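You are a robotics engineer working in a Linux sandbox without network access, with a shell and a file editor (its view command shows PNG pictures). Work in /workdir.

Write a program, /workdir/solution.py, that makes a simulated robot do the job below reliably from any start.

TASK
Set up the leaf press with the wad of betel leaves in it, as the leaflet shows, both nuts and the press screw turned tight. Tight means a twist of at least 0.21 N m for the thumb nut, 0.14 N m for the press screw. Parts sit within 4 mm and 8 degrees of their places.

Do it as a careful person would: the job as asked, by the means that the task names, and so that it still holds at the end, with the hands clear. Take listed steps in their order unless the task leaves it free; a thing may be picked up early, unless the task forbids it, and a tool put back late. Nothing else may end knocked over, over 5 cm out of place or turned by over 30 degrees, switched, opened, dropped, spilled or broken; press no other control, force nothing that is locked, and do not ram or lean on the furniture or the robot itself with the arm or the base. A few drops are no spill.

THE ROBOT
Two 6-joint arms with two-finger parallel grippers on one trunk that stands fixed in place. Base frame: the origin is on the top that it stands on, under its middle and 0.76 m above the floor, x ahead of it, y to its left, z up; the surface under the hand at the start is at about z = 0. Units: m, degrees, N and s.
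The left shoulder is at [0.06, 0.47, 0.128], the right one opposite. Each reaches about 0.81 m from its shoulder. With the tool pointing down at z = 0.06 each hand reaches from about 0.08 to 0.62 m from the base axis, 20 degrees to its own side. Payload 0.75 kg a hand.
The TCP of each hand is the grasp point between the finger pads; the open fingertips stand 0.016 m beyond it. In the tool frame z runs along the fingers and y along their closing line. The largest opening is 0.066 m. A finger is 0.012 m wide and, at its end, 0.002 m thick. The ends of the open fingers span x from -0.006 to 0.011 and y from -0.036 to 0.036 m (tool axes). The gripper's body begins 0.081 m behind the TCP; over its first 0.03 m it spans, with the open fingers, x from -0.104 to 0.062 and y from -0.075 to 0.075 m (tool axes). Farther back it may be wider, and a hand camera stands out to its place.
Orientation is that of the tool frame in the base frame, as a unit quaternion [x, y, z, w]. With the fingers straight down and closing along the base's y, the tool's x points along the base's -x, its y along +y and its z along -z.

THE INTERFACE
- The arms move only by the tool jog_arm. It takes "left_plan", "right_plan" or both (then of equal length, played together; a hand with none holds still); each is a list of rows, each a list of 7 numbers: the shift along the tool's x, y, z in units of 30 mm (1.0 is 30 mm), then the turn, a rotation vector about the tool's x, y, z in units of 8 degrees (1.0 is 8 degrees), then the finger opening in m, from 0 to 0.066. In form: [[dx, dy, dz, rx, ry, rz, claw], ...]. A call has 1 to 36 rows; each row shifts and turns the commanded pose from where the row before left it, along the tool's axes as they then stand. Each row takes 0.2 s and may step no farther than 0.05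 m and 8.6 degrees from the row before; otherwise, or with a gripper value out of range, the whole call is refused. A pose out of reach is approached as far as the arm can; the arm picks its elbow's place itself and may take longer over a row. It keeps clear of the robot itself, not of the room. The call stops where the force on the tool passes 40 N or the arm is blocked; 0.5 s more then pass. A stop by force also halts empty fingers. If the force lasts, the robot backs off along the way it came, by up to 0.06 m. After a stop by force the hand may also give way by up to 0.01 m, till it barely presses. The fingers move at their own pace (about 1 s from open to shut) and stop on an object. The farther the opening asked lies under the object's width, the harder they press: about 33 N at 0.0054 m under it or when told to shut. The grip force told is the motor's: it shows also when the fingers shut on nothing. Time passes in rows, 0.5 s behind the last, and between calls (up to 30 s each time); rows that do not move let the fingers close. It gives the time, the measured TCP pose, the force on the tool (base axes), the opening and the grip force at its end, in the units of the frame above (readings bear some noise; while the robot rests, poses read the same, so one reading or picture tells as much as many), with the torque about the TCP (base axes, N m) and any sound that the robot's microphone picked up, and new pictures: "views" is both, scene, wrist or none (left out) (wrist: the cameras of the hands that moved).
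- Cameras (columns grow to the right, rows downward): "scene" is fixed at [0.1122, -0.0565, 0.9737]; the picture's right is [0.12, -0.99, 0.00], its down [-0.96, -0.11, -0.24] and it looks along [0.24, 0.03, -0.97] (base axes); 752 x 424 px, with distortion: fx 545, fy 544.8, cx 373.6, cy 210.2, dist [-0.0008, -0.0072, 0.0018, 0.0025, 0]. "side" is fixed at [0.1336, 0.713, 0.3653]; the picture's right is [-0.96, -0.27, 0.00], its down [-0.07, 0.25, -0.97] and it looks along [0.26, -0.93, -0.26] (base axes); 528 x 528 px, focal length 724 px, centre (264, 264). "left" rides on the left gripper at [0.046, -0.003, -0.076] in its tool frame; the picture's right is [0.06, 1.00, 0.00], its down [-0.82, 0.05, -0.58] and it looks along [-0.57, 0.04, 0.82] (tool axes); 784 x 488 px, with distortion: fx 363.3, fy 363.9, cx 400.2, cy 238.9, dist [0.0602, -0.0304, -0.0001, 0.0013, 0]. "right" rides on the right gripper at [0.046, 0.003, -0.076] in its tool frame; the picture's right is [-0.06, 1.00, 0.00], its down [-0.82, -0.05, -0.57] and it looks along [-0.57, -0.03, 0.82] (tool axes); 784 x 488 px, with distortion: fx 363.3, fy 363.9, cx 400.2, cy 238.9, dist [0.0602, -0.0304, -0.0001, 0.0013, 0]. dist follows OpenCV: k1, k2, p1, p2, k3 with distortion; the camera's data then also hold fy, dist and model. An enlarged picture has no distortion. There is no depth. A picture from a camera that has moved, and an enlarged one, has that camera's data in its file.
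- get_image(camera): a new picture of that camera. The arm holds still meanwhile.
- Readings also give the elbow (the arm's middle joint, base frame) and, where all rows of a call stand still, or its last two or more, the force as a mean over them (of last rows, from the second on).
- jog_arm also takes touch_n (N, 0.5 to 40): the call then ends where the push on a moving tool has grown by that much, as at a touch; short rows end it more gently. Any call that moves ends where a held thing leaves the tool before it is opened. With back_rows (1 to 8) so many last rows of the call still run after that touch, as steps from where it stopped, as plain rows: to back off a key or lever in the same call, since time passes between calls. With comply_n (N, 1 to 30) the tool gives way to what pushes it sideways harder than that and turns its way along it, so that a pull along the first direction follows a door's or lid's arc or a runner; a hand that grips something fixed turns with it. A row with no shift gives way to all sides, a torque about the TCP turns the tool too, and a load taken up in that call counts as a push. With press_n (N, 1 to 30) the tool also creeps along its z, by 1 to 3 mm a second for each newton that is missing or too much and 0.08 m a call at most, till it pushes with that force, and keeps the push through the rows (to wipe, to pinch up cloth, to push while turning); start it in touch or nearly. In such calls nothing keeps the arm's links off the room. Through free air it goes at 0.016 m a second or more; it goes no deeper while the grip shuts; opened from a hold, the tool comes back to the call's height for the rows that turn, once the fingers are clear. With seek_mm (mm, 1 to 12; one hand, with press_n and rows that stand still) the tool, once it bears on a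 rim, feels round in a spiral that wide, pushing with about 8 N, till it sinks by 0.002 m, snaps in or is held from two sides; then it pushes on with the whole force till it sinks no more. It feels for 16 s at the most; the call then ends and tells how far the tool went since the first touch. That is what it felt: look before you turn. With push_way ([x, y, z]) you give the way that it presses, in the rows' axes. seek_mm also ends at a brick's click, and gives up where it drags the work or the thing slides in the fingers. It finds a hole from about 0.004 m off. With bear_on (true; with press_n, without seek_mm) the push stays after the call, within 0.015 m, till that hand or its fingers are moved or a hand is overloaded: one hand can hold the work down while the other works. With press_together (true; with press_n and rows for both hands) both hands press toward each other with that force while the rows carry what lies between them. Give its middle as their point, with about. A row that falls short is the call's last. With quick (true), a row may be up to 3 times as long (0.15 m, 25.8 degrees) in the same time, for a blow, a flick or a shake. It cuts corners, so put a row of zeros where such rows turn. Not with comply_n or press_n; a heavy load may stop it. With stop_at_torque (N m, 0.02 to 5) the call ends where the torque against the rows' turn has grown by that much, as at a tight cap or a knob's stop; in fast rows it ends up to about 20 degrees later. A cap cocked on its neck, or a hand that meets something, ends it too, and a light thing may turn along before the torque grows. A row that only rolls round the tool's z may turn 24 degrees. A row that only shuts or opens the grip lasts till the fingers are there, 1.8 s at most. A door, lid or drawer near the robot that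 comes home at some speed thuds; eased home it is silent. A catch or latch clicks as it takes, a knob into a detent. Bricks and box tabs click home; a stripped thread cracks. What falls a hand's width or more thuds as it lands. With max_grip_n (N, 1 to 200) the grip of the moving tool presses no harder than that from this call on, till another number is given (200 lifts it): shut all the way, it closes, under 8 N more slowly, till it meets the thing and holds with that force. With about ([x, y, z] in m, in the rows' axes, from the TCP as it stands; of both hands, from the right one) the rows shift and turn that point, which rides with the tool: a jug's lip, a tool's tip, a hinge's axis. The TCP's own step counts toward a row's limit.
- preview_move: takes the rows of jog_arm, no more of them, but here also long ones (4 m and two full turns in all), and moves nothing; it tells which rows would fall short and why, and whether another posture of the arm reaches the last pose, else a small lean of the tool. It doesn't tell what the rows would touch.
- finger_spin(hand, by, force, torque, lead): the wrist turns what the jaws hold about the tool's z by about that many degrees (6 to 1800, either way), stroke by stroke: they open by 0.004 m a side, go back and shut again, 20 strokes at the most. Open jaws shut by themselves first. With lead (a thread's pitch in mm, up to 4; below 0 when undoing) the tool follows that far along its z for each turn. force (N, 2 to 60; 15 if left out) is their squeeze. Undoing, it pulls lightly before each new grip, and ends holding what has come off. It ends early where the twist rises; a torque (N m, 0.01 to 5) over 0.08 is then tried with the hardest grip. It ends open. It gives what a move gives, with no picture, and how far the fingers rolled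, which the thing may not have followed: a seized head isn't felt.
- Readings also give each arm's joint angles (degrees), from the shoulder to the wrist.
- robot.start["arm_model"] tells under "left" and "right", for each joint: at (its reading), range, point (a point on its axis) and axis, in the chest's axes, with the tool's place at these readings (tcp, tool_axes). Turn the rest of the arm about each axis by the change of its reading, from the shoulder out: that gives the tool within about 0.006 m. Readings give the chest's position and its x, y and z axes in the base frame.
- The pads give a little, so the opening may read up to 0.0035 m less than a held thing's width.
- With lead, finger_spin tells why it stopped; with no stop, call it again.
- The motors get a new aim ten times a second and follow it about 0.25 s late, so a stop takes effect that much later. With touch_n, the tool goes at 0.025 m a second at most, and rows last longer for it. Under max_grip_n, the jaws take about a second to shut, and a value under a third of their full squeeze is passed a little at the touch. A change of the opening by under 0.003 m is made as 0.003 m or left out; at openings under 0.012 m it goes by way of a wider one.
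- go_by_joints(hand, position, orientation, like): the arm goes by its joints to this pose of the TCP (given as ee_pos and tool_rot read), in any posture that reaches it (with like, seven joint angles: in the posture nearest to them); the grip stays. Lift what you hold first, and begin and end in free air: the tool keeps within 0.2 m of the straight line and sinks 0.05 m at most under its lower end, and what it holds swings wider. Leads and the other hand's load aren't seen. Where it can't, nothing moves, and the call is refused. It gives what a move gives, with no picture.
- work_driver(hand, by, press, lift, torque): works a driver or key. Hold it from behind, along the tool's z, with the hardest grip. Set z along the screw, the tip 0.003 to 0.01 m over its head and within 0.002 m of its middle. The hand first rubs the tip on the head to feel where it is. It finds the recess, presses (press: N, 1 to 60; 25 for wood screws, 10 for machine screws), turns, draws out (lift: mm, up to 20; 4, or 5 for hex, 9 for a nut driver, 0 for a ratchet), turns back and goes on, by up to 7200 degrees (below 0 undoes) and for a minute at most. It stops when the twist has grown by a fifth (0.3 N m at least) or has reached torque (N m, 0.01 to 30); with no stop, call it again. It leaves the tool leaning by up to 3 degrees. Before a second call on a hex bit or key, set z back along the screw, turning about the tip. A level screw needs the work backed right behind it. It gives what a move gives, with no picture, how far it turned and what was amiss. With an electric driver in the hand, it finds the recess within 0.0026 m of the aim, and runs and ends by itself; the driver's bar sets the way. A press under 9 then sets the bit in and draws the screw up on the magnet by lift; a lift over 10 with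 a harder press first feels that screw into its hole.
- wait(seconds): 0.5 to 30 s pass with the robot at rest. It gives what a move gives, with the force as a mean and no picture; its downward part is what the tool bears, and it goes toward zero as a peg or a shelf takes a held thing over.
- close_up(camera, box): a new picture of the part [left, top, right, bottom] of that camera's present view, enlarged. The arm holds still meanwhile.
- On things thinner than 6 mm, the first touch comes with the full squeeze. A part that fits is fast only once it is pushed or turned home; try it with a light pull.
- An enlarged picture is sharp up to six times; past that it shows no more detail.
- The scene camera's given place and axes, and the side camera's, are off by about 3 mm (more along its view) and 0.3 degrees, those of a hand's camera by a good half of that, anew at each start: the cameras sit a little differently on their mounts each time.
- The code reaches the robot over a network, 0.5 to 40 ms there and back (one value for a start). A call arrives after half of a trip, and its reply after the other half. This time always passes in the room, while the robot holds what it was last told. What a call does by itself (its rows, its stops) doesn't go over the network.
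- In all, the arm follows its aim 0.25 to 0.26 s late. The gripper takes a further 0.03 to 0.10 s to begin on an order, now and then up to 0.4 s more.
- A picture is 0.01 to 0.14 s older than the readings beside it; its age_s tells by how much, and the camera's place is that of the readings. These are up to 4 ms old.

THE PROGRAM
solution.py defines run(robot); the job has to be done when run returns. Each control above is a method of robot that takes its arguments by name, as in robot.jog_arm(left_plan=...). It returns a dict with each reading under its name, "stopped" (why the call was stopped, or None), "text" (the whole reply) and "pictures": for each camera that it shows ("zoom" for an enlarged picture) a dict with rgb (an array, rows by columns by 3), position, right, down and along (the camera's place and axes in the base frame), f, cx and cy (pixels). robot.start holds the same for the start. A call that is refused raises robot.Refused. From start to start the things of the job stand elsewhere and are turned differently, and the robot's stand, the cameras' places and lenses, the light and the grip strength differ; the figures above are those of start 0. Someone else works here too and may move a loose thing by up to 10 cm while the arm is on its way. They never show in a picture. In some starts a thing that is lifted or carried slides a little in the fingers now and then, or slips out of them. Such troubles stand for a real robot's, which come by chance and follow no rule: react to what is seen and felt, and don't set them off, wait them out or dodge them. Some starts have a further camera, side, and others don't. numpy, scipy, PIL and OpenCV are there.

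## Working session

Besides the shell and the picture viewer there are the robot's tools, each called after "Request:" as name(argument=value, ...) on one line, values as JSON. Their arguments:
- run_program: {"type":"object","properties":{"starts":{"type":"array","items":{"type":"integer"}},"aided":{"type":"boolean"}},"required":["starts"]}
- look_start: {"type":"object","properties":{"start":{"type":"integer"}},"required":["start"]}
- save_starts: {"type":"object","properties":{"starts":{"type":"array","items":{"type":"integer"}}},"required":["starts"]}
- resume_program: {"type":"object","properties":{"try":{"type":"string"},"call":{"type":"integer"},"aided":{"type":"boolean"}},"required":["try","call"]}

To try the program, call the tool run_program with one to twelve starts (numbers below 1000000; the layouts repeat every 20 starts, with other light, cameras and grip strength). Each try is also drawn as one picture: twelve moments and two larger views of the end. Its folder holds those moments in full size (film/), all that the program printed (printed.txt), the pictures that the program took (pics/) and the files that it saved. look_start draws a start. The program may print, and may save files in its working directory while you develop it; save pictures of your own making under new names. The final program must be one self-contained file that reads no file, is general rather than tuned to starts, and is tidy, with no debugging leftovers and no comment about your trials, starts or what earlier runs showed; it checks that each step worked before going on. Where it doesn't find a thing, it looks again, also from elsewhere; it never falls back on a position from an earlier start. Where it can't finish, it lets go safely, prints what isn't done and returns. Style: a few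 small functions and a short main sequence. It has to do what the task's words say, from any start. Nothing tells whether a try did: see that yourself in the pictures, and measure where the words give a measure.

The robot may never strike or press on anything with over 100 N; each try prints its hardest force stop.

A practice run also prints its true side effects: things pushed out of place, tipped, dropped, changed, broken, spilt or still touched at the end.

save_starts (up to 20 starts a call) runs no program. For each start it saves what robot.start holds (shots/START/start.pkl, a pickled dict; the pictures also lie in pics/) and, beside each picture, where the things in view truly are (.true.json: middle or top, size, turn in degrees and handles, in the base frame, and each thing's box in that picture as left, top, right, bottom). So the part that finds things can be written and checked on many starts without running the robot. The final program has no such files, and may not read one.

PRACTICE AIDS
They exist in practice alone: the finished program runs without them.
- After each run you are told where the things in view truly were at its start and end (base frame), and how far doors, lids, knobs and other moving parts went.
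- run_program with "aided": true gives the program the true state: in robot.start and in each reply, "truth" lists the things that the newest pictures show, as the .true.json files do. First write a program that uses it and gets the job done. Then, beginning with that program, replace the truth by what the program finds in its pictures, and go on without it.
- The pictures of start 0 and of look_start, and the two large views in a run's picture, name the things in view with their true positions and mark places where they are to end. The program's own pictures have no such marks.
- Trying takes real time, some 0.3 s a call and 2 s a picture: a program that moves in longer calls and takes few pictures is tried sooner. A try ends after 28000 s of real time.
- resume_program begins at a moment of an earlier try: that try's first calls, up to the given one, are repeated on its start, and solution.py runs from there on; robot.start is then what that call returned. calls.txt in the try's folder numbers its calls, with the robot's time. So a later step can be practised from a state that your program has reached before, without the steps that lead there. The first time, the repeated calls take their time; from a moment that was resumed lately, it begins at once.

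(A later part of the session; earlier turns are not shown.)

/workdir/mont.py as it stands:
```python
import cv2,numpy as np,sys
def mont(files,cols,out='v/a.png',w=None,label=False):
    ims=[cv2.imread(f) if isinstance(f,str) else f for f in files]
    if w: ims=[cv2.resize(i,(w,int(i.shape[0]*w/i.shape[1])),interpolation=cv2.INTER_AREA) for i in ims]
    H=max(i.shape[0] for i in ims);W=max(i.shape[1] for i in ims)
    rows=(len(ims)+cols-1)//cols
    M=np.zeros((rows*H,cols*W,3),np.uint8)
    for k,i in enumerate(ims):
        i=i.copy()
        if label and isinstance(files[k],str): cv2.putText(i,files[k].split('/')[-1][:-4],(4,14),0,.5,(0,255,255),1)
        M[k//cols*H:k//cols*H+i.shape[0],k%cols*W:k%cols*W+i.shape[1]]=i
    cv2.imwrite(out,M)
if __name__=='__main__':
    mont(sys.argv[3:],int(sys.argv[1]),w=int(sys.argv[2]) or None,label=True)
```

```bash
cd /workdir && cat exp/trace.py; cat lg; cat rs; cat build.sh; cat dev.py; ls; ls tries 2>/dev/null | tail -5
```

```text
import pickle,time,sys,os,traceback
LOG=open('log.txt','w'); KEEP=[]; S=dict(calls=0,truth=[],bench=None,part=None,ease=None,t0=time.process_time())
np.set_printoptions(suppress=True,precision=1,linewidth=200,floatmode='fixed',sign=' ')
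NAMES={'leaf press frame':'frame','juice beaker':'beaker','strainer basket':'basket','betel leaf wad':'wad','piston':'piston','crossbar':'crossbar','thumb nut':'nut','press screw':'screw','strainer board':'blue board','crossbar board':'teal board'}
def log(*a): print(f"{S['calls']:3d}",*a,file=LOG,flush=True)
def v3(v): return '['+' '.join(f'{x:.1f}' for x in v)+']'
def fmt(T): return 'None' if T is None else f"{v3(T[:3,3]*1000)} t{np.degrees(np.arccos(np.clip(T[2,2],-1,1))):.0f} y{np.degrees(np.arctan2(T[1,0],T[0,0])):.0f}"
def fg(d): return v3(d[:3]*1000)+v3(np.degrees(d[3:]))
def truths(*only): return '; '.join(f"{NAMES[t['name']]} {[round(v*1000) for v in t['centre']]} y{t['yaw']:.0f} t{t.get('tilt',0):.0f}" for t in S['truth'] if NAMES.get(t['name']) in only)
class Proxy:
    def __init__(s,r): s.r=r; s.start=r.start; s.Refused=r.Refused
    def __getattr__(s,name):
        def call(**k):
            if S['calls']>S.get('cap',1100) or S.get('prints',0)>S.get('pcap',6): raise SystemError('dev cap')
            r=getattr(s.r,name)(**k); S['calls']+=1; S['clock']=r.get('clock',S.get('clock',0))
            if r.get('truth') and r.get('pictures'): S['truth']=r['truth']
            extra={a:b for a,b in r.items() if b and a not in('text','pictures','truth','clock') and not a.startswith(('left_','right_','chest')) and 'joints allow' not in a and not a.startswith(('stopped in','stops so far'))}
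            if name=='finger_spin' and not S.get('spun'): S['spun']=1; log(r['text'][-700:])
            if extra: log('   !',name,{a:b for a,b in k.items() if 'plan' not in a},extra)
            return r
        return call
def wrap(owner,name,after=None,before=None):
    f=owner[name] if isinstance(owner,dict) else getattr(owner,name)
    def g(*a,**k):
        caller=sys._getframe(1).f_code.co_name
        if caller=='<genexpr>': caller=sys._getframe(2).f_code.co_name
        m=before(*a,**k) if before else None
        r=f(*a,**k)
        if after: after(r,m,caller,*a,**k)
        return r
    if isinstance(owner,dict): owner[name]=g
    else: setattr(owner,name,g)
G=globals()
def after_look(v,b,c,arm,cloth):
    B=S['bench']; log('  look',arm.side[0],c,'learnt' if S.get('learnt') else 'NOT learnt',fg(gap(arm.tool,b)),'|',truths(S['part'].kind if S['part'] else '',*(['frame'] if c in('sits','grip') and S['part'].kind in THREADS else [])))
    KEEP.append(dict(call=S['calls'],side=arm.side,T=v.T,white=v.white,eye=arm.eye,width=arm.width,things=[(t.kind,t.T) for t in B.known()],held=arm.held and (arm.held.kind,arm.held.in_hand),truth=S['truth']))
wrap(Arm,'look',after_look,lambda arm,c:arm.tool)
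wrap(Arm,'learn',lambda r,*a:S.update(learnt=r))
FITS=[]
def after_fit(r,m,c,kind,tries,views,*a,**k):
    if c in('search','inspect'): FITS.append((r[1],fmt(r[0]))); return
    if c=='confirm' and (r[1]>.25 and np.linalg.norm(gap(r[0],tries[0])[:3])<.001 or r[2]<.3): return
    if c=='slid' and len(tries)<8 and np.linalg.norm(gap(r[0],tries[0])[:3])<.0015 and r[1]>.3: return
    log('   fit',c,kind,f'{r[1]:.2f}/{r[2]:.2f}',fg(gap(r[0],tries[0])),len(tries))
def fits():
    best=sorted(FITS,reverse=True); FITS.clear(); return ' '.join(f'{s:.2f}' for s,_ in best[:4])+(' best '+best[0][1] if best else '')
wrap(Bench,'search',lambda r,m,c,B,t,*a,**k:(log('   search',c,t.kind,fits(),f'-> {len(r)}'),FITS.extend(m)),lambda *a,**k:(FITS[:],FITS.clear())[0])
wrap(G,'best_fit',after_fit)
wrap(G,'fit',lambda r,m,c,sh,T,*a,**k:isinstance(sh,Detail) and log('   mouth',f'{r[1]:.2f}/{r[2]:.2f}',v3(gap(r[0],T)[:3]*1000)))
def lean(T): return f"lean {np.degrees(np.arctan2(-T[0,2]*0+np.hypot(T[0,2],T[1,2]),-T[2,2])):.0f} h{apply(T,UP*TIPS)[2]*1000:.0f}"
wrap(G,'route',lambda r,m,c,arms,room,th:log(' route',th.kind,r[0].side,lean(r[1].T),'SEAT' if r[2] is th.seat else 'stand '+fmt(r[2].T),f'{time.process_time()-m:.1f}s'),lambda *a:time.process_time())
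def ease_before(arm,goal,way=-UP,point=(0,0,.02),**k): S['ease']=(goal,point,way,[]); return S['calls']
def ease_after(r,m,c,arm,goal,way=-UP,point=(0,0,.02),**k):
    steps=S['ease'][3]; S['ease']=None
    log('  ease',f'left {r*1000:.1f}',fg(gap(goal@pose(p=point),arm.tool@pose(p=point))),' '.join(steps))
wrap(Arm,'ease',ease_after,ease_before)
def play_after(r,m,c,arm,rows,**k):
    if S['ease']:
        goal,point,way,steps=S['ease']; d=gap(goal@pose(p=point),arm.tool@pose(p=point))[:3]; l=d@way
        steps.append(f'{l*1000:.1f}/{np.linalg.norm(d-l*way)*1000:.1f}/{arm.force[2]:.0f}')
wrap(Arm,'play',play_after)
wrap(Arm,'travel',lambda r,m,c,arm,goal,room:log('  travel',arm.side[0],c,v3(goal[:3,3]*1000),f'tilt {np.degrees(np.arccos(min(1,-goal[2,2]))):.0f} miss',fg(gap(goal,arm.tool))))
wrap(Arm,'fingers',lambda r,m,c,arm,o,f=None:log('  fingers',c,f'{o*1000:.0f} -> {arm.width*1000:.1f}',arm.reply[arm.side+'_finger_force'],fg(gap(arm.tool,m))),lambda arm,*a:arm.tool)
wrap(Arm,'seek',lambda r,m,c,arm:log('  seek moved',fg(gap(arm.tool,m))),lambda arm:arm.tool)
wrap(Bench,'inspect',lambda r,m,c,B,p:log(' inspect',p.kind,fits(),'lost:',[q.kind for q in B.parts if q.T is None]))
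wrap(Bench,'survey',lambda r,m,c,B:log(' survey',c,truths(*NAMES.values())))
wrap(Arm,'roll',lambda r,m,c,arm,a,**k:log('  roll',c,f'{np.degrees(a):.0f} J6 {np.degrees(arm.q[5]):.1f} twist {arm.twist:.2f} w{arm.width*1000:.1f} F',v3(arm.force),v3((arm.tool-m)[:3,3]*1000),'STOP'*r),lambda arm,*a,**k:arm.tool)
wrap(G,'sits',lambda r,m,c,B,p:log(' sits',p.kind,r))
class Pick(pickle.Pickler):
    def persistent_id(s,o):
        if isinstance(o,Proxy): return 'robot'
        if isinstance(o,type) and G.get(o.__name__) is o and o.__name__!='Rotation': return 'class:'+o.__name__
        if isinstance(o,Shape): return 'shape:'+[k for k,v in SHAPES.items() if v is o][0]
        if isinstance(o,Cloth) and not getattr(s,'all',0): return 'cloth'
        if isinstance(o,View): o.slopes=o.greens=None
def thaw(path,robot,cloth=None):
    class Un(pickle.Unpickler):
        def persistent_load(s,i): return robot if i=='robot' else cloth if i=='cloth' else G[i[6:]] if i.startswith('class') else SHAPES[i[6:]]
    return Un(open(path,'rb')).load()
def checkpoint(B):
    if not os.path.exists('cloth.pkl'):
        p=Pick(open('cloth.pkl','wb')); p.all=1; p.dump((B.cloth,B.scene))
    C=copy.copy(B); C.scene=C.first=None
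    for a in B.arms: a.reply=None
    for t in B.parts:
        if t.seated: t.views=[]
    Pick(open(f"ck{S['calls']}.pkl",'wb')).dump(C)
def mount_before(B,p):
    S['part']=p; checkpoint(B); log('=== MOUNT',p.kind,f"t {S.get('clock',0):.0f}",f"cpu {time.process_time()-S['t0']:.0f}s")
wrap(G,'mount',None,mount_before)
wrap(G,'tighten',None,lambda B,p:(checkpoint(B),log('=== TIGHTEN',p.kind)))
_print=print
def print(*a,**k):
    if 'file' not in k: log('PRINT',*a); S['prints']=S.get('prints',0)+1
    _print(*a,**k)
RESUME=None
_run=run; _init=Bench.__init__; _begin=Bench.begin; _steps=steps
def run(robot):
    robot=Proxy(robot)
    def init(B,r):
        S['bench']=B
        if not RESUME: return _init(B,r)
        cloth,scene=thaw(f'/workdir/runs/{RESUME[0]}/cloth.pkl',r)
        B.__dict__.update(thaw(f'/workdir/runs/{RESUME[0]}/ck{RESUME[1]}.pkl',r,cloth).__dict__); B.scene=scene; B.first=scene[0]; S['calls']=RESUME[1]
        Bench.begin=lambda B:None
        G['steps']=lambda B:[p for p in _steps(B) if not p.seated]
    Bench.__init__=init
    try: _run(robot)
    except SystemError: log('DEV CAP'); _print('dev cap')
    except Exception:
        log(traceback.format_exc()); raise
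    finally: pickle.dump(KEEP,open('keep.pkl','wb')); log('END',f"cpu {time.process_time()-S['t0']:.0f}s mem",__import__('resource').getrusage(0).ru_maxrss//1024)
#!/bin/bash
# usage: lg run from to
grep -v "! jog_arm {[^}]*} {\"[a-z]* joints allow a turn about the tool's z of\": \[[-0-9., ]*\]}$" /workdir/runs/$1/log.txt | awk -v a=${2:-0} -v b=${3:-99999} '$1+0>=a && $1+0<=b' | grep -v "${SKIP:-zzzz}" | sed "s/\"[a-z]* joints allow a turn about the tool's z of\": \[[-0-9., ]*\]//" | cut -c1-${W:-230}
#!/bin/bash
# usage: rs run call   (build for resume)
cd /workdir; echo "RESUME=('$1',$2)" > /tmp/resume.py; ./build.sh exp/trace.py /tmp/resume.py
#!/bin/bash
# usage: build.sh main.py  -> solution.py
cd /workdir; for f in src/[a-y]_*.py "$@"; do cat $f; echo; echo; done > solution.py; python3 -m py_compile solution.py
import sys,pickle,json,glob,time,os
for f in sorted(glob.glob('/workdir/src/[a-y]_*.py')): exec(compile(open(f).read(),f,'exec'))
from mont import mont
np.set_printoptions(suppress=True,precision=2,linewidth=200,floatmode='fixed',sign=' ')
def draw(v,items,z=2,crop=False,txt=None):
    im=cv2.resize(v.rgb[:,:,::-1],None,fx=z,fy=z,interpolation=cv2.INTER_CUBIC)
    for sh,T in items:
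        P,_=sh.edges(apply(inv(T),v.T[:3,3]),max(.0012,5/z*np.linalg.norm(T[:3,3]-v.T[:3,3])/v.K[0,0]))
        uv=(v.project(apply(T,P))+.5)*z-.5
        for p in np.round(uv).astype(int):
            if 0<=p[0]<im.shape[1]-1 and 0<=p[1]<im.shape[0]-1: im[p[1]:p[1]+2,p[0]:p[0]+2]=(255,0,255)
    if crop:
        c=(uv.min(0)+uv.max(0))/2; h=int((uv.max(0)-uv.min(0)).max()*.58)+4
        im=cv2.getRectSubPix(im,(2*h,2*h),(float(int(c[0])+.5),float(int(c[1])+.5)))
        im=cv2.resize(im,(crop,crop),interpolation=cv2.INTER_AREA)
    if txt: cv2.putText(im,txt,(3,14),0,.45,(0,255,255),1)
    return im
def Rz(a): return rot([0,0,np.radians(a)])
def load(path):
    def un(o):
        if isinstance(o,(tuple,list)) and len(o)==2 and isinstance(o[0],str) and o[0]=='view':
            v=View.__new__(View); v.slopes=v.greens=None; v.__dict__.update(o[1]); v.white=getattr(v,'white',None) if hasattr(v,'white') else grey_of(v.rgb); return v
        if isinstance(o,(list,tuple)): return [un(x) for x in o]
        if isinstance(o,dict): return {k:un(v) for k,v in o.items()}
        return o
    return un(pickle.load(open(path,'rb')))
def looks(run):
    """(keep entry, View) for each hand look of a traced run"""
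    K=pickle.load(open(f'/workdir/runs/{run}/keep.pkl','rb'))
    fs=[f for f in sorted(glob.glob(f'/workdir/runs/{run}/pics/*.json'),key=lambda f:int(os.path.basename(f).split('_')[0])) if f.endswith(('left.json','right.json')) and not os.path.basename(f).startswith('000')]
    fs=fs[-len(K):] if len(fs)>len(K) else fs
    for k,f in zip(K,fs):
        def get(k=k,f=f):
            pic=json.load(open(f)); pic['rgb']=cv2.imread(f[:-4]+'png')[:,:,::-1]
            v=View(pic,k['white']); fi=Fingers(k['width'])
            for piece in fi.both(Fingers.WEDGE)+fi.both(Fingers.ROOT): v.cover(piece,3,k['eye'])
            v.T=k['T']; return v
        yield k,get
NAMES={'leaf press frame':'frame','juice beaker':'beaker','strainer basket':'basket','betel leaf wad':'wad','piston':'piston','crossbar':'crossbar','thumb nut':'nut','press screw':'screw','strainer board':'blue board','crossbar board':'teal board'}
def pic(f):
    p=json.load(open(f[:-4]+'.json' if f.endswith('.png') else f)); p['rgb']=cv2.imread(f.rsplit('.',1)[0]+'.png')[:,:,::-1]; return p
def surveys(run):
    """list of [whole, zooms...] per survey"""
    fs=sorted(glob.glob(f'/workdir/runs/{run}/pics/*.json'),key=lambda f:int(os.path.basename(f).split('_')[0])); out=[]; white=None
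    for f in fs:
        b=os.path.basename(f)
        if b.startswith('000') or 'true' in b: continue
        if b.endswith('scene.json'): out.append([f])
        elif b.endswith('zoom.json'): out[-1].append(f)
    return out
def views_of(fs,white=None):
    w=View(pic(fs[0]),white); return [w]+[View(pic(f),w.white) for f in fs[1:]]
def fake_bench(views):
    B=Bench.__new__(Bench); B.arms=fake_arms(); B.boards=[Thing("blue board"),Thing("teal board")]; B.frame=Thing('frame')
    B.parts=[Thing(k) for k in ("crossbar","basket","beaker","piston","wad","screw","nut","nut")]; B.scene=views
    for b in B.boards: b.T=find_board(b.kind,views[1:] or views)
    B.cloth=None; B.frame.T=B.search(B.frame,views)[0]; return B
def truth0(start): return json.load(open(f'/workdir/shots/{start%20}/pics/000_scene.true.json'))['things']
def fmt(T): return 'None' if T is None else f"{np.round(T[:3,3]*1000,1)} t{np.degrees(np.arccos(np.clip(T[2,2],-1,1))):.0f}"
def thawed(run,call):
    """the bench of a traced run at a checkpoint"""
    G=globals()
    def thaw(path,cloth=None):
        class Un(pickle.Unpickler):
            def persistent_load(s,i): return None if i=='robot' else cloth if i=='cloth' else G[i[6:]] if i.startswith('class') else SHAPES[i[6:]]
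        return Un(open(path,'rb')).load()
    cloth,scene=thaw(f'/workdir/runs/{run}/cloth.pkl'); B=thaw(f'/workdir/runs/{run}/ck{call}.pkl',cloth); B.scene=scene; B.first=scene[0]
    if not hasattr(cloth,'dishes'): B.cloth=Cloth(scene,B.known())
    return B,steps(B)
def near_truth(T,kind,truth):
    m=apply(T,SHAPES[kind].middle); d=[np.linalg.norm(m-t['centre']) for t in truth if NAMES.get(t['name'])==kind]
    return min(d)*1000 if d else np.nan
def fake_arms():
    class A: held=None
    out=[A(),A()]
    for a,y in zip(out,(.47,-.47)): a.told=Linkage(np.array([.06,y,.128]))
    return out
__pycache__
build.sh
dev.py
ed.py
exp
lg
mont.py
pics
py
rs
runs
shots
solution.py
src
start0
t_begin.py
t_body.py
t_body2.py
t_body3.py
t_cal1.py
t_cal2.py
t_det.py
t_det2.py
t_dim.py
t_dim2.py
t_dim3.py
t_fin.py
t_fin2.py
t_force.py
t_hist.py
t_hy.py
t_learn.py
t_loc.py
t_mask.py
t_n1.py
t_n2.py
t_n3.py
t_n4.py
t_n5.py
t_plan.py
t_reach.py
t_reach2.py
t_s1.py
t_s2.py
t_s3.py
t_s4.py
t_s5.py
t_s6.py
t_s7.py
t_s8.py
t_s9.py
t_scr.py
t_stat.py
t_stud.py
t_tmp.py
t_wad.py
t_why.py
t_why2.py
tab.py
v
```

```bash
cd /workdir && ls runs | tail -12; grep -n "=== \|PRINT" runs/032*49*/log.txt | cut -c1-150; grep -n "=== \|PRINT" runs/032*54*/log.txt | cut -c1-150
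```

```text
026_start20
027_start20
028_start20
029_start20
030_start20
031_start20
032_start49
032_start50
032_start51
032_start52
032_start54
032_start57
11:  9 === MOUNT beaker t 8 cpu 41s
49: 56 === MOUNT basket t 106 cpu 52s
86:105 === MOUNT wad t 180 cpu 64s
120:148 === MOUNT piston t 246 cpu 75s
154:191 === MOUNT crossbar t 310 cpu 86s
190:234 === MOUNT nut t 375 cpu 102s
323:327 PRINT Trying again: the nut isn't to be found.
381:409 PRINT Trying again: the nut doesn't go in.
392:425 PRINT Trying again: the nut doesn't go in.
403:451 PRINT Trying again: the nut doesn't go in.
414:464 PRINT Trying again: the nut doesn't go in.
425:478 PRINT Stopped: the nut doesn't go in. Not done: nut, nut, screw
11:  9 === MOUNT beaker t 8 cpu 39s
44: 46 === MOUNT basket t 84 cpu 49s
77: 93 === MOUNT wad t 138 cpu 61s
143:158 === MOUNT piston t 223 cpu 84s
178:195 === MOUNT crossbar t 268 cpu 95s
215:241 === MOUNT nut t 331 cpu 109s
250:281 === TIGHTEN nut
335:392 === MOUNT nut t 577 cpu 129s
361:420 PRINT Trying again: the nut doesn't go in.
372:434 PRINT Trying again: the nut doesn't go in.
383:448 PRINT Trying again: the nut doesn't go in.
394:464 PRINT Trying again: the nut doesn't go in.
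417:496 === TIGHTEN nut
508:596 === MOUNT screw t 889 cpu 154s
519:603 PRINT Trying again: the screw isn't where it was.
591:670 PRINT Trying again: the screw doesn't go in.
615:700 === TIGHTEN screw
```

```bash
cd /workdir && sed -n 190,440p runs/032_start49/log.txt | grep -v "! jog_arm" | cut -c1-200
```

```text
234 === MOUNT nut t 375 cpu 102s
235   travel r look_at [228.2 -246.0 96.7] tilt 17 miss [-0.7 0.5 -4.1][0.0 0.4 0.1]
236   look r look_at learnt [-0.5 0.1 0.4][0.0 0.1 -0.0] | nut [324, -309, 15] y-173 t0; nut [236, -224, 13] y8 t90
237   travel r look_at [256.6 -199.0 96.7] tilt 17 miss [0.3 -0.9 -0.7][-0.1 0.3 0.1]
238   look r look_at learnt [-0.8 0.2 0.3][0.0 0.1 0.2] | nut [324, -309, 15] y-173 t0; nut [236, -224, 13] y8 t90
238  inspect nut 0.38 0.38 0.32 0.27 best [241.4 -222.7 13.0] t89 y98 lost: ['nut']
239   travel r use [250.0 -470.0 270.0] tilt 0 miss [2.9 -0.8 -0.3][-0.6 0.3 0.2]
246    fit place blue board 0.55/0.70 [0.8 -0.7 -0.1][0.0 0.0 0.4] 1
246    fit place teal board 0.51/0.74 [0.2 -0.6 -0.1][0.0 0.0 -0.4] 1
246    fit place frame 0.49/0.65 [1.2 -3.7 -0.0][-0.0 -0.0 -0.1] 1
246  survey sightings frame [259, -100, 72] y-106 t0; beaker [259, -101, 42] y29 t0; basket [259, -102, 63] y13 t0; wad [260, -102, 51] y-49 t0; piston [259, -103, 82] y150 t0; crossbar [259, -101, 12
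246    search sightings nut 0.32 0.32 0.30 0.27 best [238.7 -209.2 5.7] t18 y-2 -> 4
247   travel r look_at [233.6 -261.7 86.9] tilt 0 miss [0.1 1.6 0.3][0.3 -0.1 0.2]
248   look r look_at learnt [0.8 0.5 -0.1][0.0 -0.1 -0.1] | nut [324, -309, 15] y-173 t0; nut [236, -224, 13] y8 t90
249   travel r look_at [279.6 -240.4 86.9] tilt 0 miss [1.2 0.5 -0.1][0.1 -0.1 0.2]
250   look r look_at learnt [-0.0 0.1 0.1][-0.0 0.1 0.0] | nut [324, -309, 15] y-173 t0; nut [236, -224, 13] y8 t90
250    fit confirm nut 0.76/0.76 [0.0 -0.4 -1.6][0.8 -1.1 0.0] 1
250  inspect nut 0.36 0.28 0.27 0.26 best [238.2 -204.5 11.5] t84 y-74 lost: ['nut']
251   travel r look_at [278.4 -188.4 211.2] tilt 0 miss [0.2 -0.2 -0.1][0.3 -0.4 0.2]
252   look r look_at learnt [0.6 -0.2 -0.2][0.0 -0.1 -0.0] | nut [324, -309, 15] y-173 t0; nut [236, -224, 13] y8 t90
253   travel r look_at [241.4 -216.7 193.4] tilt 17 miss [1.1 1.0 -0.1][-0.2 0.2 -0.1]
254   look r look_at learnt [0.3 -0.3 -0.2][-0.1 -0.0 -0.0] | nut [324, -309, 15] y-173 t0; nut [236, -224, 13] y8 t90
254    fit confirm frame 0.43/0.54 [-0.6 -1.2 0.0][0.0 0.0 0.2] 1
254  inspect nut 0.38 0.38 0.25 0.24 best [232.6 -106.6 11.6] t74 y41 lost: ['nut']
255   travel r look_at [204.6 -354.2 93.3] tilt 0 miss [0.8 -0.4 -2.0][-0.6 0.6 0.1]
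256   look r look_at learnt [-0.2 1.2 0.5][0.2 -0.0 0.1] | nut [324, -309, 15] y-173 t0; nut [236, -224, 13] y8 t90
257   travel r look_at [135.5 -290.8 93.3] tilt 0 miss [-1.5 -0.0 0.4][0.1 0.5 0.2]
258   look r look_at learnt [0.3 0.1 0.6][-0.2 -0.0 0.1] | nut [324, -309, 15] y-173 t0; nut [236, -224, 13] y8 t90
258  inspect nut 0.20 0.19 0.19 0.17 best [190.9 -322.4 18.7] t156 y178 lost: ['nut']
259   travel r look_at [270.4 -185.6 107.1] tilt 17 miss [0.6 -0.4 -0.7][0.0 0.1 0.4]
260   look r look_at learnt [-0.3 -1.2 -0.7][-0.2 0.2 -0.2] | nut [324, -309, 15] y-173 t0; nut [236, -224, 13] y8 t90
261   travel r look_at [249.1 -242.2 95.0] tilt 0 miss [-0.1 -0.1 -0.1][-0.2 0.2 0.3]
262   look r look_at learnt [0.2 0.3 0.1][0.1 -0.2 0.1] | nut [324, -309, 15] y-173 t0; nut [236, -224, 13] y8 t90
262    fit confirm teal board 0.55/0.53 [-0.9 -0.4 -0.3][0.0 -0.0 0.4] 1
262    fit confirm screw 0.32/0.61 [-1.0 1.3 4.9][0.7 0.8 -0.7] 1
262  inspect nut 0.23 0.22 0.22 0.19 best [261.5 -193.1 17.7] t83 y-108 lost: ['nut']
263   travel r look_at [264.2 57.7 97.9] tilt 0 miss [0.2 0.3 4.5][0.9 -0.0 -0.1]
264   look r look_at learnt [0.1 -0.8 0.2][-0.1 0.1 0.0] | nut [324, -309, 15] y-173 t0; nut [236, -224, 13] y8 t90
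265   travel r look_at [310.2 58.0 110.0] tilt 17 miss [-0.0 0.2 7.6][1.1 -0.3 -0.1]
266   look r look_at learnt [0.1 -0.2 -0.3][-0.0 0.0 -0.0] | nut [324, -309, 15] y-173 t0; nut [236, -224, 13] y8 t90
266    fit confirm blue board 0.56/0.40 [2.1 0.1 -0.2][-0.0 0.0 0.0] 1
266    fit confirm frame 0.34/0.36 [-0.8 -3.6 -0.0][0.0 -0.0 0.1] 1
266  inspect nut 0.21 0.21 0.19 0.17 best [310.2 31.7 23.0] t86 y179 lost: ['nut']
266    search sightings nut 0.33 0.31 0.29 0.28 best [182.7 -203.5 18.0] t77 y-11 -> 5
267   travel r look_at [157.0 -165.0 97.7] tilt 0 miss [0.1 0.5 -1.8][0.2 0.4 0.2]
268   look r look_at learnt [0.1 0.9 0.4][0.2 -0.1 0.1] | nut [324, -309, 15] y-173 t0; nut [236, -224, 13] y8 t90
269   travel r look_at [139.6 -212.6 97.7] tilt 0 miss [-1.9 1.1 -0.2][-0.3 0.3 0.3]
270   look r look_at learnt [0.2 -0.4 -0.3][-0.1 -0.0 -0.0] | nut [324, -309, 15] y-173 t0; nut [236, -224, 13] y8 t90
270  inspect nut 0.19 0.19 0.19 0.17 best [203.9 -153.8 16.4] t96 y58 lost: ['nut']
271   travel r look_at [418.2 -210.9 88.7] tilt 0 miss [0.7 -1.1 -0.0][0.0 -0.1 0.3]
272   look r look_at learnt [-0.6 0.4 -0.1][-0.0 0.1 0.0] | nut [324, -309, 15] y-173 t0; nut [236, -224, 13] y8 t90
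273   travel r look_at [435.6 -163.3 88.7] tilt 0 miss [1.3 0.0 0.3][0.1 -0.7 0.0]
274   look r look_at learnt [-0.7 0.2 0.2][-0.0 0.1 -0.0] | nut [324, -309, 15] y-173 t0; nut [236, -224, 13] y8 t90
274    fit confirm screw 0.37/0.95 [-1.0 0.6 1.0][-2.9 -0.9 -0.0] 1
274  inspect nut 0.30 0.28 0.24 0.21 best [470.0 -208.9 12.3] t82 y99 lost: ['nut']
275   travel r look_at [100.4 -248.4 153.9] tilt 0 miss [-1.9 0.9 -2.0][-0.1 0.4 0.2]
276   look r look_at learnt [0.5 1.3 0.8][0.3 -0.2 0.1] | nut [324, -309, 15] y-173 t0; nut [236, -224, 13] y8 t90
276    search sightings nut 0.28 0.27 0.25 0.23 best [131.1 -199.6 19.9] t92 y88 -> 0
277   travel r look_at [197.0 -236.2 113.4] tilt 17 miss [-1.3 -1.9 -1.3][-0.1 0.3 -0.2]
278   look r look_at learnt [0.1 -0.5 -1.0][-0.2 0.1 -0.0] | nut [324, -309, 15] y-173 t0; nut [236, -224, 13] y8 t90
278    search sightings nut 0.55 0.28 0.27 0.25 best [179.9 -299.8 17.7] t73 y0 -> 1
279   travel r look_at [177.9 -249.9 97.9] tilt 0 miss [0.3 -0.1 -1.3][-0.2 0.4 -0.2]
280   look r look_at learnt [0.1 0.9 0.9][0.1 0.0 -0.0] | nut [324, -309, 15] y-173 t0; nut [236, -224, 13] y8 t90
281   travel r look_at [139.0 -282.5 97.9] tilt 0 miss [1.3 2.9 -1.4][0.1 0.2 -0.1]
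282   look r look_at learnt [0.2 -0.4 -0.6][-0.1 0.0 -0.0] | nut [324, -309, 15] y-173 t0; nut [236, -224, 13] y8 t90
282    fit confirm nut 0.72/1.00 [0.8 0.8 -0.5][1.3 -0.4 0.0] 1
282  inspect nut 0.31 0.27 0.26 0.25 best [181.7 -300.0 10.8] t83 y-1 lost: ['nut']
283   travel r look_at [320.8 -266.7 113.4] tilt 17 miss [1.3 -0.0 0.1][-0.3 -0.1 0.1]
284   look r look_at learnt [-0.6 -0.0 -0.1][-0.1 -0.1 0.1] | nut [324, -309, 15] y-173 t0; nut [236, -224, 13] y8 t90
284    search sightings nut 0.51 0.46 0.31 0.26 best [260.4 -325.7 16.5] t86 y3 -> 2
285   travel r look_at [225.9 -296.5 94.3] tilt 0 miss [2.4 2.0 -1.2][-0.0 0.1 0.2]
286   look r look_at learnt [-0.0 0.5 0.2][0.1 -0.0 0.0] | nut [324, -309, 15] y-173 t0; nut [236, -224, 13] y8 t90
287   travel r look_at [271.9 -275.1 94.3] tilt 0 miss [0.2 -0.6 -1.6][-0.3 -0.2 0.1]
288   look r look_at learnt [0.0 0.7 0.5][0.2 -0.0 -0.1] | nut [324, -309, 15] y-173 t0; nut [236, -224, 13] y8 t90
288    fit confirm screw 0.13/0.30 [1.2 0.9 0.9][1.6 -0.2 0.2] 1
288    fit confirm nut 0.70/0.44 [0.3 -0.8 -0.7][-1.4 0.3 -0.0] 1
288  inspect nut 0.32 0.27 0.22 0.20 best [280.3 -319.9 4.7] t91 y13 lost: ['nut']
289   travel r look_at [141.7 -111.3 180.6] tilt 17 miss [-1.0 1.2 0.3][0.3 0.2 0.2]
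290   look r look_at learnt [1.0 -1.1 -0.8][-0.2 -0.0 -0.0] | nut [324, -309, 15] y-173 t0; nut [236, -224, 13] y8 t90
290    search sightings nut 0.44 0.34 0.30 0.29 best [299.5 -56.3 17.8] t99 y99 -> 0
291   travel r look_at [308.3 -111.3 180.6] tilt 17 miss [1.4 1.2 0.1][0.4 -0.3 0.2]
292   look r look_at learnt [0.1 -0.2 -0.1][0.0 0.0 -0.1] | nut [324, -309, 15] y-173 t0; nut [236, -224, 13] y8 t90
292    search sightings nut 0.52 0.33 0.27 0.25 best [280.3 -299.2 15.6] t83 y179 -> 1
293   travel r look_at [277.8 -248.4 94.0] tilt 0 miss [0.1 1.6 -0.8][-0.0 0.3 0.6]
294   look r look_at learnt [0.1 1.0 0.8][0.1 -0.1 0.2] | nut [324, -309, 15] y-173 t0; nut [236, -224, 13] y8 t90
295   travel r look_at [231.8 -269.8 94.0] tilt 0 miss [2.3 1.6 -2.2][-0.2 0.3 0.5]
296   look r look_at learnt [-0.3 -0.0 -0.2][-0.0 0.0 -0.1] | nut [324, -309, 15] y-173 t0; nut [236, -224, 13] y8 t90
296    fit confirm screw 0.28/0.30 [1.1 0.6 1.0][1.9 -0.1 0.4] 1
296  inspect nut 0.29 0.28 0.28 0.25 best [280.3 -302.1 10.4] t87 y-178 lost: ['nut']
297   travel r look_at [336.4 -166.1 153.9] tilt 0 miss [2.7 -1.1 -0.3][0.3 -0.3 0.1]
298   look r look_at learnt [0.7 -0.9 -0.7][-0.1 0.0 -0.2] | nut [324, -309, 15] y-173 t0; nut [236, -224, 13] y8 t90
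298    search sightings nut 0.32 0.30 0.29 0.26 best [467.7 -175.2 15.4] t44 y-9 -> 0
299   travel r look_at [112.5 -105.4 153.9] tilt 0 miss [0.2 4.3 5.6][1.0 0.3 0.4]
300   look r look_at learnt [0.3 -0.4 0.2][0.1 -0.1 0.1] | nut [324, -309, 15] y-173 t0; nut [236, -224, 13] y8 t90
300    search sightings nut 0.37 0.31 0.24 0.24 best [106.2 37.1 17.3] t88 y-180 -> 0
301   travel r look_at [188.1 -19.2 153.9] tilt 0 miss [0.3 1.5 1.7][0.6 0.3 0.2]
302   look r look_at learnt [-0.3 -0.5 -0.3][-0.1 0.0 0.0] | nut [324, -309, 15] y-173 t0; nut [236, -224, 13] y8 t90
302    search sightings nut 0.46 0.27 0.25 0.23 best [128.5 89.1 17.7] t88 y2 -> 1
303   travel r use [250.0 -470.0 270.0] tilt 0 miss [4.9 -2.4 -0.0][-0.5 0.2 -0.1]
304   travel l look_at [169.2 128.1 97.8] tilt 0 miss [0.9 -1.1 -5.2][0.4 0.4 0.1]
305   look l look_at learnt [0.4 0.0 0.1][-0.0 -0.0 0.0] | nut [324, -309, 15] y-173 t0; nut [236, -224, 13] y8 t90
306   travel l look_at [185.8 79.5 97.8] tilt 0 miss [1.7 -1.5 -2.5][-0.2 0.1 0.0]
307   look l look_at learnt [-0.1 0.0 -0.3][0.0 0.0 0.0] | nut [324, -309, 15] y-173 t0; nut [236, -224, 13] y8 t90
307  inspect nut 0.19 0.17 0.13 0.13 best [135.9 94.3 20.7] t103 y-178 lost: ['nut']
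308   travel l look_at [483.2 154.2 115.7] tilt 17 miss [0.3 -1.6 -1.4][0.2 -0.5 0.1]
309   look l look_at learnt [-1.0 -1.5 0.9][-0.1 0.1 -0.1] | nut [324, -309, 15] y-173 t0; nut [236, -224, 13] y8 t90
309    search sightings nut 0.63 0.56 0.52 0.51 best [344.8 -208.2 15.0] t160 y-180 -> 4
310   travel l use [250.0 470.0 270.0] tilt 0 miss [4.8 -3.2 0.6][1.0 -0.0 -0.1]
311   travel r look_at [332.8 -233.1 93.6] tilt 17 miss [-0.6 0.3 0.0][0.1 -0.1 0.3]
312   look r look_at learnt [0.1 0.6 0.4][0.2 -0.1 -0.1] | nut [324, -309, 15] y-173 t0; nut [236, -224, 13] y8 t90
313   travel r look_at [334.0 -178.2 93.6] tilt 17 miss [1.2 0.4 1.0][0.1 0.0 -0.2]
314   look r look_at learnt [-0.3 -0.1 0.2][0.0 0.0 -0.1] | nut [324, -309, 15] y-173 t0; nut [236, -224, 13] y8 t90
314    fit confirm screw 0.39/1.00 [-1.6 -0.1 0.1][-0.8 0.1 -0.2] 1
314    fit confirm nut 0.67/0.52 [-0.7 -1.4 -0.0][-4.7 -1.3 0.1] 1
314  inspect nut 0.32 0.26 0.25 0.23 best [388.8 -207.0 19.7] t107 y9 lost: ['nut']
315   travel r use [250.0 -470.0 270.0] tilt 0 miss [5.2 -0.6 -0.2][-0.6 0.1 0.2]
316   travel l look_at [172.6 291.1 156.5] tilt 0 miss [1.1 -3.1 0.3][0.2 0.2 0.2]
317   look l look_at learnt [0.8 -0.5 -0.4][0.1 -0.1 0.1] | nut [324, -309, 15] y-173 t0; nut [236, -224, 13] y8 t90
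317    search sightings nut 0.30 0.27 0.27 0.27 best [138.2 -50.9 18.2] t109 y-177 -> 0
318   travel l look_at [263.4 287.3 156.5] tilt 0 miss [2.2 -0.5 -2.1][0.6 -0.1 0.1]
319   look l look_at learnt [0.1 -0.1 0.0][-0.0 -0.1 -0.0] | nut [324, -309, 15] y-173 t0; nut [236, -224, 13] y8 t90
319    search sightings nut 0.58 0.32 0.31 0.28 best [319.2 -208.6 15.3] t159 y179 -> 1
320   travel l use [250.0 470.0 270.0] tilt 0 miss [4.2 -3.4 -1.1][1.1 0.3 -0.1]
321   travel r look_at [289.8 -201.7 94.1] tilt 17 miss [-0.7 0.9 -1.0][0.1 0.2 0.2]
322   look r look_at learnt [-0.1 0.1 -0.2][0.0 0.0 0.1] | nut [324, -309, 15] y-173 t0; nut [236, -224, 13] y8 t90
323   travel r look_at [260.8 -256.9 92.2] tilt 9 miss [-0.2 2.2 -1.1][-0.1 0.3 0.5]
324   look r look_at learnt [0.5 0.3 0.5][0.0 -0.1 0.0] | nut [324, -309, 15] y-173 t0; nut [236, -224, 13] y8 t90
324    fit confirm nut 0.80/1.00 [0.0 1.6 0.3][4.7 1.5 0.2] 1
324  inspect nut 0.25 0.25 0.20 0.19 best [336.4 -195.6 11.6] t53 y2 lost: ['nut']
325   travel r use [250.0 -470.0 270.0] tilt 0 miss [4.0 -0.1 -1.9][-0.7 0.6 0.1]
326   travel l look_at [364.1 254.5 156.5] tilt 0 miss [-1.0 -1.1 -1.2][0.7 0.0 0.2]
327   look l look_at learnt [-0.5 0.1 0.3][0.0 -0.0 0.0] | nut [324, -309, 15] y-173 t0; nut [236, -224, 13] y8 t90
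327    search sightings nut 0.32 0.29 0.24 0.24 best [433.5 163.6 17.9] t115 y-92 -> 0
327 PRINT Trying again: the nut isn't to be found.
329   fingers back_off 35 -> 35.2 0.1 [-0.0 0.5 -0.0][-0.1 0.2 -0.0]
331   travel l use [250.0 470.0 270.0] tilt 0 miss [6.1 -2.4 0.4][1.1 0.0 0.2]
338    fit place blue board 0.56/0.70 [-1.3 -0.9 -0.1][0.0 0.0 0.3] 1
338    fit place teal board 0.52/0.74 [0.3 -0.4 -0.1][0.0 0.0 0.0] 1
338    fit place frame 0.49/0.61 [4.5 0.2 -0.0][-0.0 -0.0 0.1] 1
338  survey sightings frame [259, -100, 72] y-106 t0; beaker [259, -101, 42] y29 t0; basket [259, -102, 63] y13 t0; wad [260, -102, 51] y-49 t0; piston [259, -103, 82] y150 t0; crossbar [259, -101, 12
338    search sightings nut 0.50 0.33 0.32 0.28 best [240.2 -221.1 17.8] t89 y106 -> 3
339   travel r look_at [234.6 -264.7 95.2] tilt 0 miss [0.7 3.4 1.5][0.2 0.1 0.4]
340   look r look_at learnt [-0.2 0.3 -0.1][0.0 0.0 0.0] | nut [324, -309, 15] y-173 t0; nut [236, -224, 13] y8 t90
341   travel r look_at [280.6 -243.3 95.2] tilt 0 miss [1.5 1.2 -0.5][0.4 -0.1 0.4]
342   look r look_at learnt [0.2 -0.3 0.2][0.0 0.0 -0.1] | nut [324, -309, 15] y-173 t0; nut [236, -224, 13] y8 t90
342    fit confirm frame 0.48/0.49 [3.3 4.1 -0.0][0.0 -0.0 0.1] 1
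342  inspect nut 0.41 0.41 0.37 0.28 best [241.3 -222.7 12.7] t89 y109 lost: []
342  route nut right lean 105 h13 stand [179.9 72.1 20.8] t90 y135 7.0s
343   travel r approach [241.5 -224.2 59.7] tilt 16 miss [-0.0 2.4 -1.2][0.0 0.4 0.1]
344   look r approach learnt [0.2 -0.2 0.1][-0.0 -0.0 0.0] | nut [324, -309, 15] y-173 t0; nut [236, -224, 13] y8 t90
344    fit approach nut 0.49/1.00 [0.2 -0.4 0.7][-0.4 -0.0 0.1] 1
355   ease left -0.5 [-0.6 1.9 1.0][0.2 -0.3 0.2] 30.6/0.7/-0 23.5/0.9/3 16.6/0.7/2 11.3/0.3/2 5.8/0.6/2 1.3/1.6/2 -0.1/1.3/2 7.6/2.3/-4 0.8/1.3/2 6.7/2.2/-4 -0.5/2.2/4
357   fingers clasp 0 -> 25.3 17.7 [0.5 0.2 0.2][0.1 -0.1 -0.0]
358   look r check_hand NOT learnt [0.0 0.0 0.0][0.0 0.0 0.0] | nut [324, -309, 15] y-173 t0; nut [236, -224, 13] y8 t90
358    fit check_hand nut 0.47/0.81 [-0.7 0.7 -0.0][-0.0 0.3 -0.0] 1
359  route nut right lean 105 h10 stand [179.9 72.1 20.8] t90 y135 6.6s
360   travel r lower [176.3 75.7 60.7] tilt 15 miss [-2.5 3.4 3.8][0.9 0.2 0.4]
361   look r check_hand learnt [0.6 -1.2 -0.6][-0.2 0.1 0.0] | nut [324, -309, 15] y-173 t0; nut [175, 65, 44] y44 t91
361    fit check_hand nut 0.51/0.80 [-0.0 0.0 -0.0][0.0 0.5 0.3] 1
363   ease left -0.5 [-0.5 0.9 0.5][0.4 -0.0 -0.1] 5.2/2.8/3 -0.5/1.0/2
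364   look r check_hand learnt [-0.1 -0.1 -0.2][-0.0 0.0 0.0] | nut [324, -309, 15] y-173 t0; nut [172, 69, 32] y45 t90
364    fit check_hand nut 0.50/0.81 [0.0 0.0 -0.0][0.0 0.2 0.2] 1
367   ease left -2.5 [0.2 0.9 2.5][0.0 0.1 -0.1] 3.5/0.5/3 1.8/0.9/2 -2.5/0.9/1
368   ease left 4.7 [0.1 -0.4 -4.7][-0.3 0.1 -0.2] 4.7/0.4/5
370   fingers put 29 -> 29.3 0.1 [1.7 -1.5 -0.8][-0.2 -0.4 -0.0]
371   fingers put 36 -> 36.3 0.0 [0.3 -0.3 -0.3][-0.1 -0.1 0.0]
373   travel r use [250.0 -470.0 270.0] tilt 0 miss [4.3 0.6 0.6][-0.7 0.2 0.2]
374   travel l look_at [208.7 115.7 100.7] tilt 0 miss [0.5 -2.1 -2.0][0.1 0.4 0.1]
375   look l look_at learnt [-0.0 0.3 0.5][-0.0 0.1 0.0] | nut [324, -309, 15] y-173 t0; nut [172, 70, 21] y45 t90
376   travel l look_at [225.3 67.2 100.7] tilt 0 miss [0.7 -0.9 -2.5][-0.2 0.0 -0.0]
377   look l look_at learnt [-0.2 0.3 -0.3][0.1 0.0 -0.0] | nut [324, -309, 15] y-173 t0; nut [172, 70, 21] y45 t90
377  inspect nut 0.45 0.45 0.45 0.36 best [179.9 71.7 20.8] t89 y160 lost: []
377  route nut left lean 60 h10 SEAT 0.5s
378   travel l approach [155.0 96.4 61.2] tilt 29 miss [-1.6 -1.2 -3.4][0.4 0.7 0.1]
379   look l approach learnt [0.1 -0.2 0.3][-0.1 -0.0 -0.1] | nut [324, -309, 15] y-173 t0; nut [172, 70, 21] y45 t90
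379    fit approach nut 0.51/1.00 [-0.2 0.5 0.5][-0.7 -0.7 0.1] 1
392   ease left 0.4 [-0.1 -2.5 0.5][-0.2 0.1 -0.4] 32.1/2.6/2 27.2/1.9/2 20.9/1.5/4 14.9/2.6/1 9.0/2.0/1 3.2/1.2/2 0.2/3.2/2 5.8/2.2/-4 2.4/2.6/3 -0.1/3.9/2 3.8/3.9/-5 3.1/4.1/1 0.4/2.5/3
394   fingers clasp 0 -> 25.3 17.5 [-0.2 0.0 0.7][-0.1 0.1 0.1]
395   look l check_hand learnt [0.1 0.1 -0.0][0.0 0.0 0.0] | nut [324, -309, 15] y-173 t0; nut [175, 73, 22] y45 t90
395    fit slid nut 0.55/0.78 [1.2 -0.8 -1.4][-0.5 0.9 0.9] 6
395    fit check_hand nut 0.53/0.79 [0.5 -0.9 -0.0][-0.2 0.5 1.0] 1
396  route nut left lean 60 h11 SEAT 0.0s
397   travel l lower [250.0 -139.8 189.8] tilt 60 miss [-0.7 0.0 -0.4][-0.2 0.1 -0.4]
398   look l check_hand learnt [1.0 0.3 0.3][-0.0 0.0 0.1] | nut [324, -309, 15] y-173 t0; nut [241, -155, 179] y120 t0
398    fit check_hand nut 0.59/0.71 [0.2 -2.4 -0.0][0.1 0.3 -0.6] 1
398    mouth 0.13/0.72 [0.2 -0.6 0.0]
401   ease left -4.5 [-0.4 -0.5 4.5][-0.4 0.1 -0.1] 7.7/1.7/-0 2.9/0.8/2 -4.5/0.6/0
402   look l check_hand learnt [-0.2 -0.0 -0.1][0.0 0.0 -0.0] | nut [324, -309, 15] y-173 t0; nut [241, -157, 157] y120 t0
402    fit check_hand nut 0.57/0.71 [-0.0 -0.0 -0.0][0.0 -0.1 -0.2] 1
404   ease left -1.2 [0.5 -0.4 1.2][-0.1 -0.1 0.0] 2.2/0.6/-0 -1.2/0.7/-0
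409   ease left 3.4 [-0.2 1.5 -3.4][0.8 -0.0 -0.0] 5.6/1.0/0 4.4/0.8/2 3.5/1.7/3 3.3/1.8/4 3.4/1.5/5
409 PRINT Trying again: the nut doesn't go in.
411  route nut left lean 61 h11 SEAT 0.0s
412   travel l lower [250.6 -140.8 189.8] tilt 61 miss [0.3 0.0 8.5][-1.2 -0.1 -0.2]
413   look l check_hand learnt [0.2 0.2 0.2][0.0 0.1 0.0] | nut [324, -309, 15] y-173 t0; nut [240, -157, 170] y120 t0
413    fit check_hand nut 0.59/0.71 [0.2 -0.0 0.0][0.0 0.3 -0.0] 1
413    mouth 0.15/0.96 [0.4 -0.2 -0.0]
415   ease left 0.4 [0.5 0.4 -0.4][0.1 0.1 -0.1] 3.3/1.4/0 0.4/0.6/0
416   look l check_hand NOT learnt [0.0 0.0 0.0][0.0 0.0 0.0] | nut [324, -309, 15] y-173 t0; nut [240, -157, 162] y120 t2
416    fit check_hand nut 0.59/0.71 [0.0 0.0 0.0][-0.0 0.1 0.1] 1
423   ease left 0.6 [-0.9 0.4 -0.6][0.2 0.2 -0.2] 0.9/1.3/0 14.6/0.7/-2 6.1/2.1/1 -0.1/1.3/2 7.5/0.1/-2 1.8/0.1/2 0.6/1.0/-1
425   ease left 4.1 [0.8 0.0 -4.1][0.2 -0.4 0.1] 4.1/1.0/3 4.1/0.8/5
425 PRINT Trying again: the nut doesn't go in.
427  route nut left lean 61 h11 SEAT 0.0s
428   travel l lower [253.0 -141.4 189.9] tilt 61 miss [0.6 0.8 2.3][-0.8 0.3 0.2]
429   look l check_hand learnt [0.4 0.4 0.7][-0.0 -0.0 0.0] | nut [324, -309, 15] y-173 t0; nut [242, -158, 176] y119 t1
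429    fit check_hand nut 0.60/0.71 [-0.1 -0.0 0.0][0.0 -0.0 -0.1] 1
429    mouth 0.17/0.71 [0.6 1.8 -0.0]
434   ease left -5.5 [-0.8 -1.3 5.5][-0.7 -0.2 -0.3] 1.1/1.0/-1 2.3/1.2/-1 1.2/0.3/2 3.5/1.1/-2 -5.5/1.5/1
435   look l check_hand learnt [-0.5 -0.1 0.1][0.0 0.0 -0.0] | nut [324, -309, 15] y-173 t0; nut [242, -157, 156] y120 t1
435    fit check_hand nut 0.56/0.71 [-0.1 0.0 -0.0][-0.0 -0.3 0.1] 1
446   ease left -2.1 [-0.6 0.2 2.1][-0.2 -0.1 -0.4] 3.5/1.0/1 3.5/0.5/3 2.8/1.1/2 -2.1/0.8/-0 2.5/0.3/-4 1.3/0.6/-0 1.6/0.9/-1 5.9/0.9/-2 -0.7/1.1/1 7.0/0.8/-2 -2.1/0.6/4
451   ease left 4.8 [-0.4 0.5 -4.8][0.4 -0.4 -0.1] 4.9/0.6/2 4.9/0.6/3 4.9/0.7/5 4.8/0.6/5 4.8/0.6/9
451 PRINT Trying again: the nut doesn't go in.
453  route nut left lean 61 h11 SEAT 0.0s
454   travel l lower [252.1 -140.0 189.9] tilt 61 miss [0.1 -0.7 8.5][-1.0 -0.1 0.0]
455   look l check_hand learnt [0.0 0.0 -0.5][0.1 0.0 -0.0] | nut [324, -309, 15] y-173 t0; nut [241, -155, 168] y120 t1
455    fit check_hand nut 0.55/0.71 [-0.1 -0.0 -0.0][0.0 -0.0 -0.1] 1
455    mouth 0.13/0.99 [1.2 1.5 -0.0]
456   ease left 1.0 [0.1 -0.2 -1.0][-0.5 -0.2 -0.3] 1.0/0.2/-0
457   look l check_hand NOT learnt [0.0 0.0 0.0][0.0 0.0 0.0] | nut [324, -309, 15] y-173 t0; nut [242, -156, 163] y120 t1
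457    fit check_hand nut 0.57/0.71 [0.0 0.0 0.0][0.0 0.1 -0.0] 1
461   ease left 0.5 [0.7 0.1 -0.5][0.1 -0.1 0.0] 6.7/0.7/-1 5.2/0.9/1 1.2/0.9/2 0.5/0.7/2
464   ease left 4.4 [-0.8 0.5 -4.4][0.5 -0.5 -0.1] 4.2/0.4/5 4.5/1.3/-1 4.4/1.0/6
464 PRINT Trying again: the nut doesn't go in.
466  route nut left lean 61 h11 SEAT 0.0s
467   travel l lower [251.5 -142.2 189.8] tilt 61 miss [2.6 -0.5 2.1][-0.4 -0.0 0.2]
468   look l check_hand learnt [0.6 0.2 -0.2][0.0 -0.1 0.0] | nut [324, -309, 15] y-173 t0; nut [238, -158, 176] y119 t1
468    fit check_hand nut 0.61/0.71 [-0.0 -0.0 0.0][-0.0 -0.0 0.0] 1
468    mouth 0.13/0.75 [0.1 -0.9 0.0]
471   ease left -5.5 [-1.5 -0.3 5.5][-0.7 -0.3 -0.4] 8.3/1.5/2 2.8/1.3/2 -5.5/1.5/-2
472   look l check_hand learnt [-0.4 -0.1 0.3][-0.0 0.0 -0.0] | nut [324, -309, 15] y-173 t0; nut [242, -158, 156] y120 t1
472    fit check_hand nut 0.56/0.71 [-0.1 0.0 -0.0][-0.0 -0.2 0.2] 1
476   ease left 0.3 [0.2 -0.2 -0.3][-0.0 -0.2 -0.1] 2.6/0.5/0 1.7/0.4/-2 1.9/0.4/-1 0.3/0.2/0
478   ease left 4.6 [1.1 1.0 -4.6][0.9 -0.4 0.0] 4.8/0.5/2 4.6/1.5/6
478 PRINT Stopped: the nut doesn't go in. Not done: nut, nut, screw
481   travel l lower [174.8 64.6 58.8] tilt 29 miss [1.0 -2.0 -1.6][-0.4 0.3 0.1]
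482   look l check_hand learnt [-0.5 0.1 -0.8][0.1 0.1 -0.2] | nut [324, -309, 15] y-173 t0; nut [170, 73, 50] y179 t89
482    fit check_hand nut 0.62/0.70 [-0.2 -0.0 -0.0][-0.2 -0.2 0.6] 1
486   ease left -3.7 [0.5 -3.2 3.7][-0.5 0.0 0.1] 11.3/2.7/0 4.6/1.4/1 1.4/1.5/0 -3.7/3.2/0
487   look l check_hand learnt [0.1 -0.3 0.4][-0.1 -0.0 0.0] | nut [324, -309, 15] y-173 t0; nut [171, 73, 30] y180 t89
487    fit check_hand nut 0.66/0.70 [0.2 -0.0 0.0][-0.0 0.4 0.2] 1
490   ease left -1.0 [-1.8 -0.5 1.0][-0.2 0.1 0.1] 4.3/2.2/1 3.3/3.3/1 -1.0/1.8/1
492   ease left 3.8 [-1.3 -0.1 -3.8][-0.0 0.1 0.4] 3.9/1.1/6 3.8/1.3/10
494   fingers put 29 -> 28.4 0.1 [0.4 -0.0 -0.2][0.1 -0.2 -0.1]
495   fingers put 35 -> 35.2 0.1 [-0.3 0.4 -0.6][-0.1 0.1 0.0]
497   travel l use [250.0 470.0 270.0] tilt 0 miss [5.7 -1.3 0.2][1.4 0.4 0.1]
497 END cpu 284s mem 418
```

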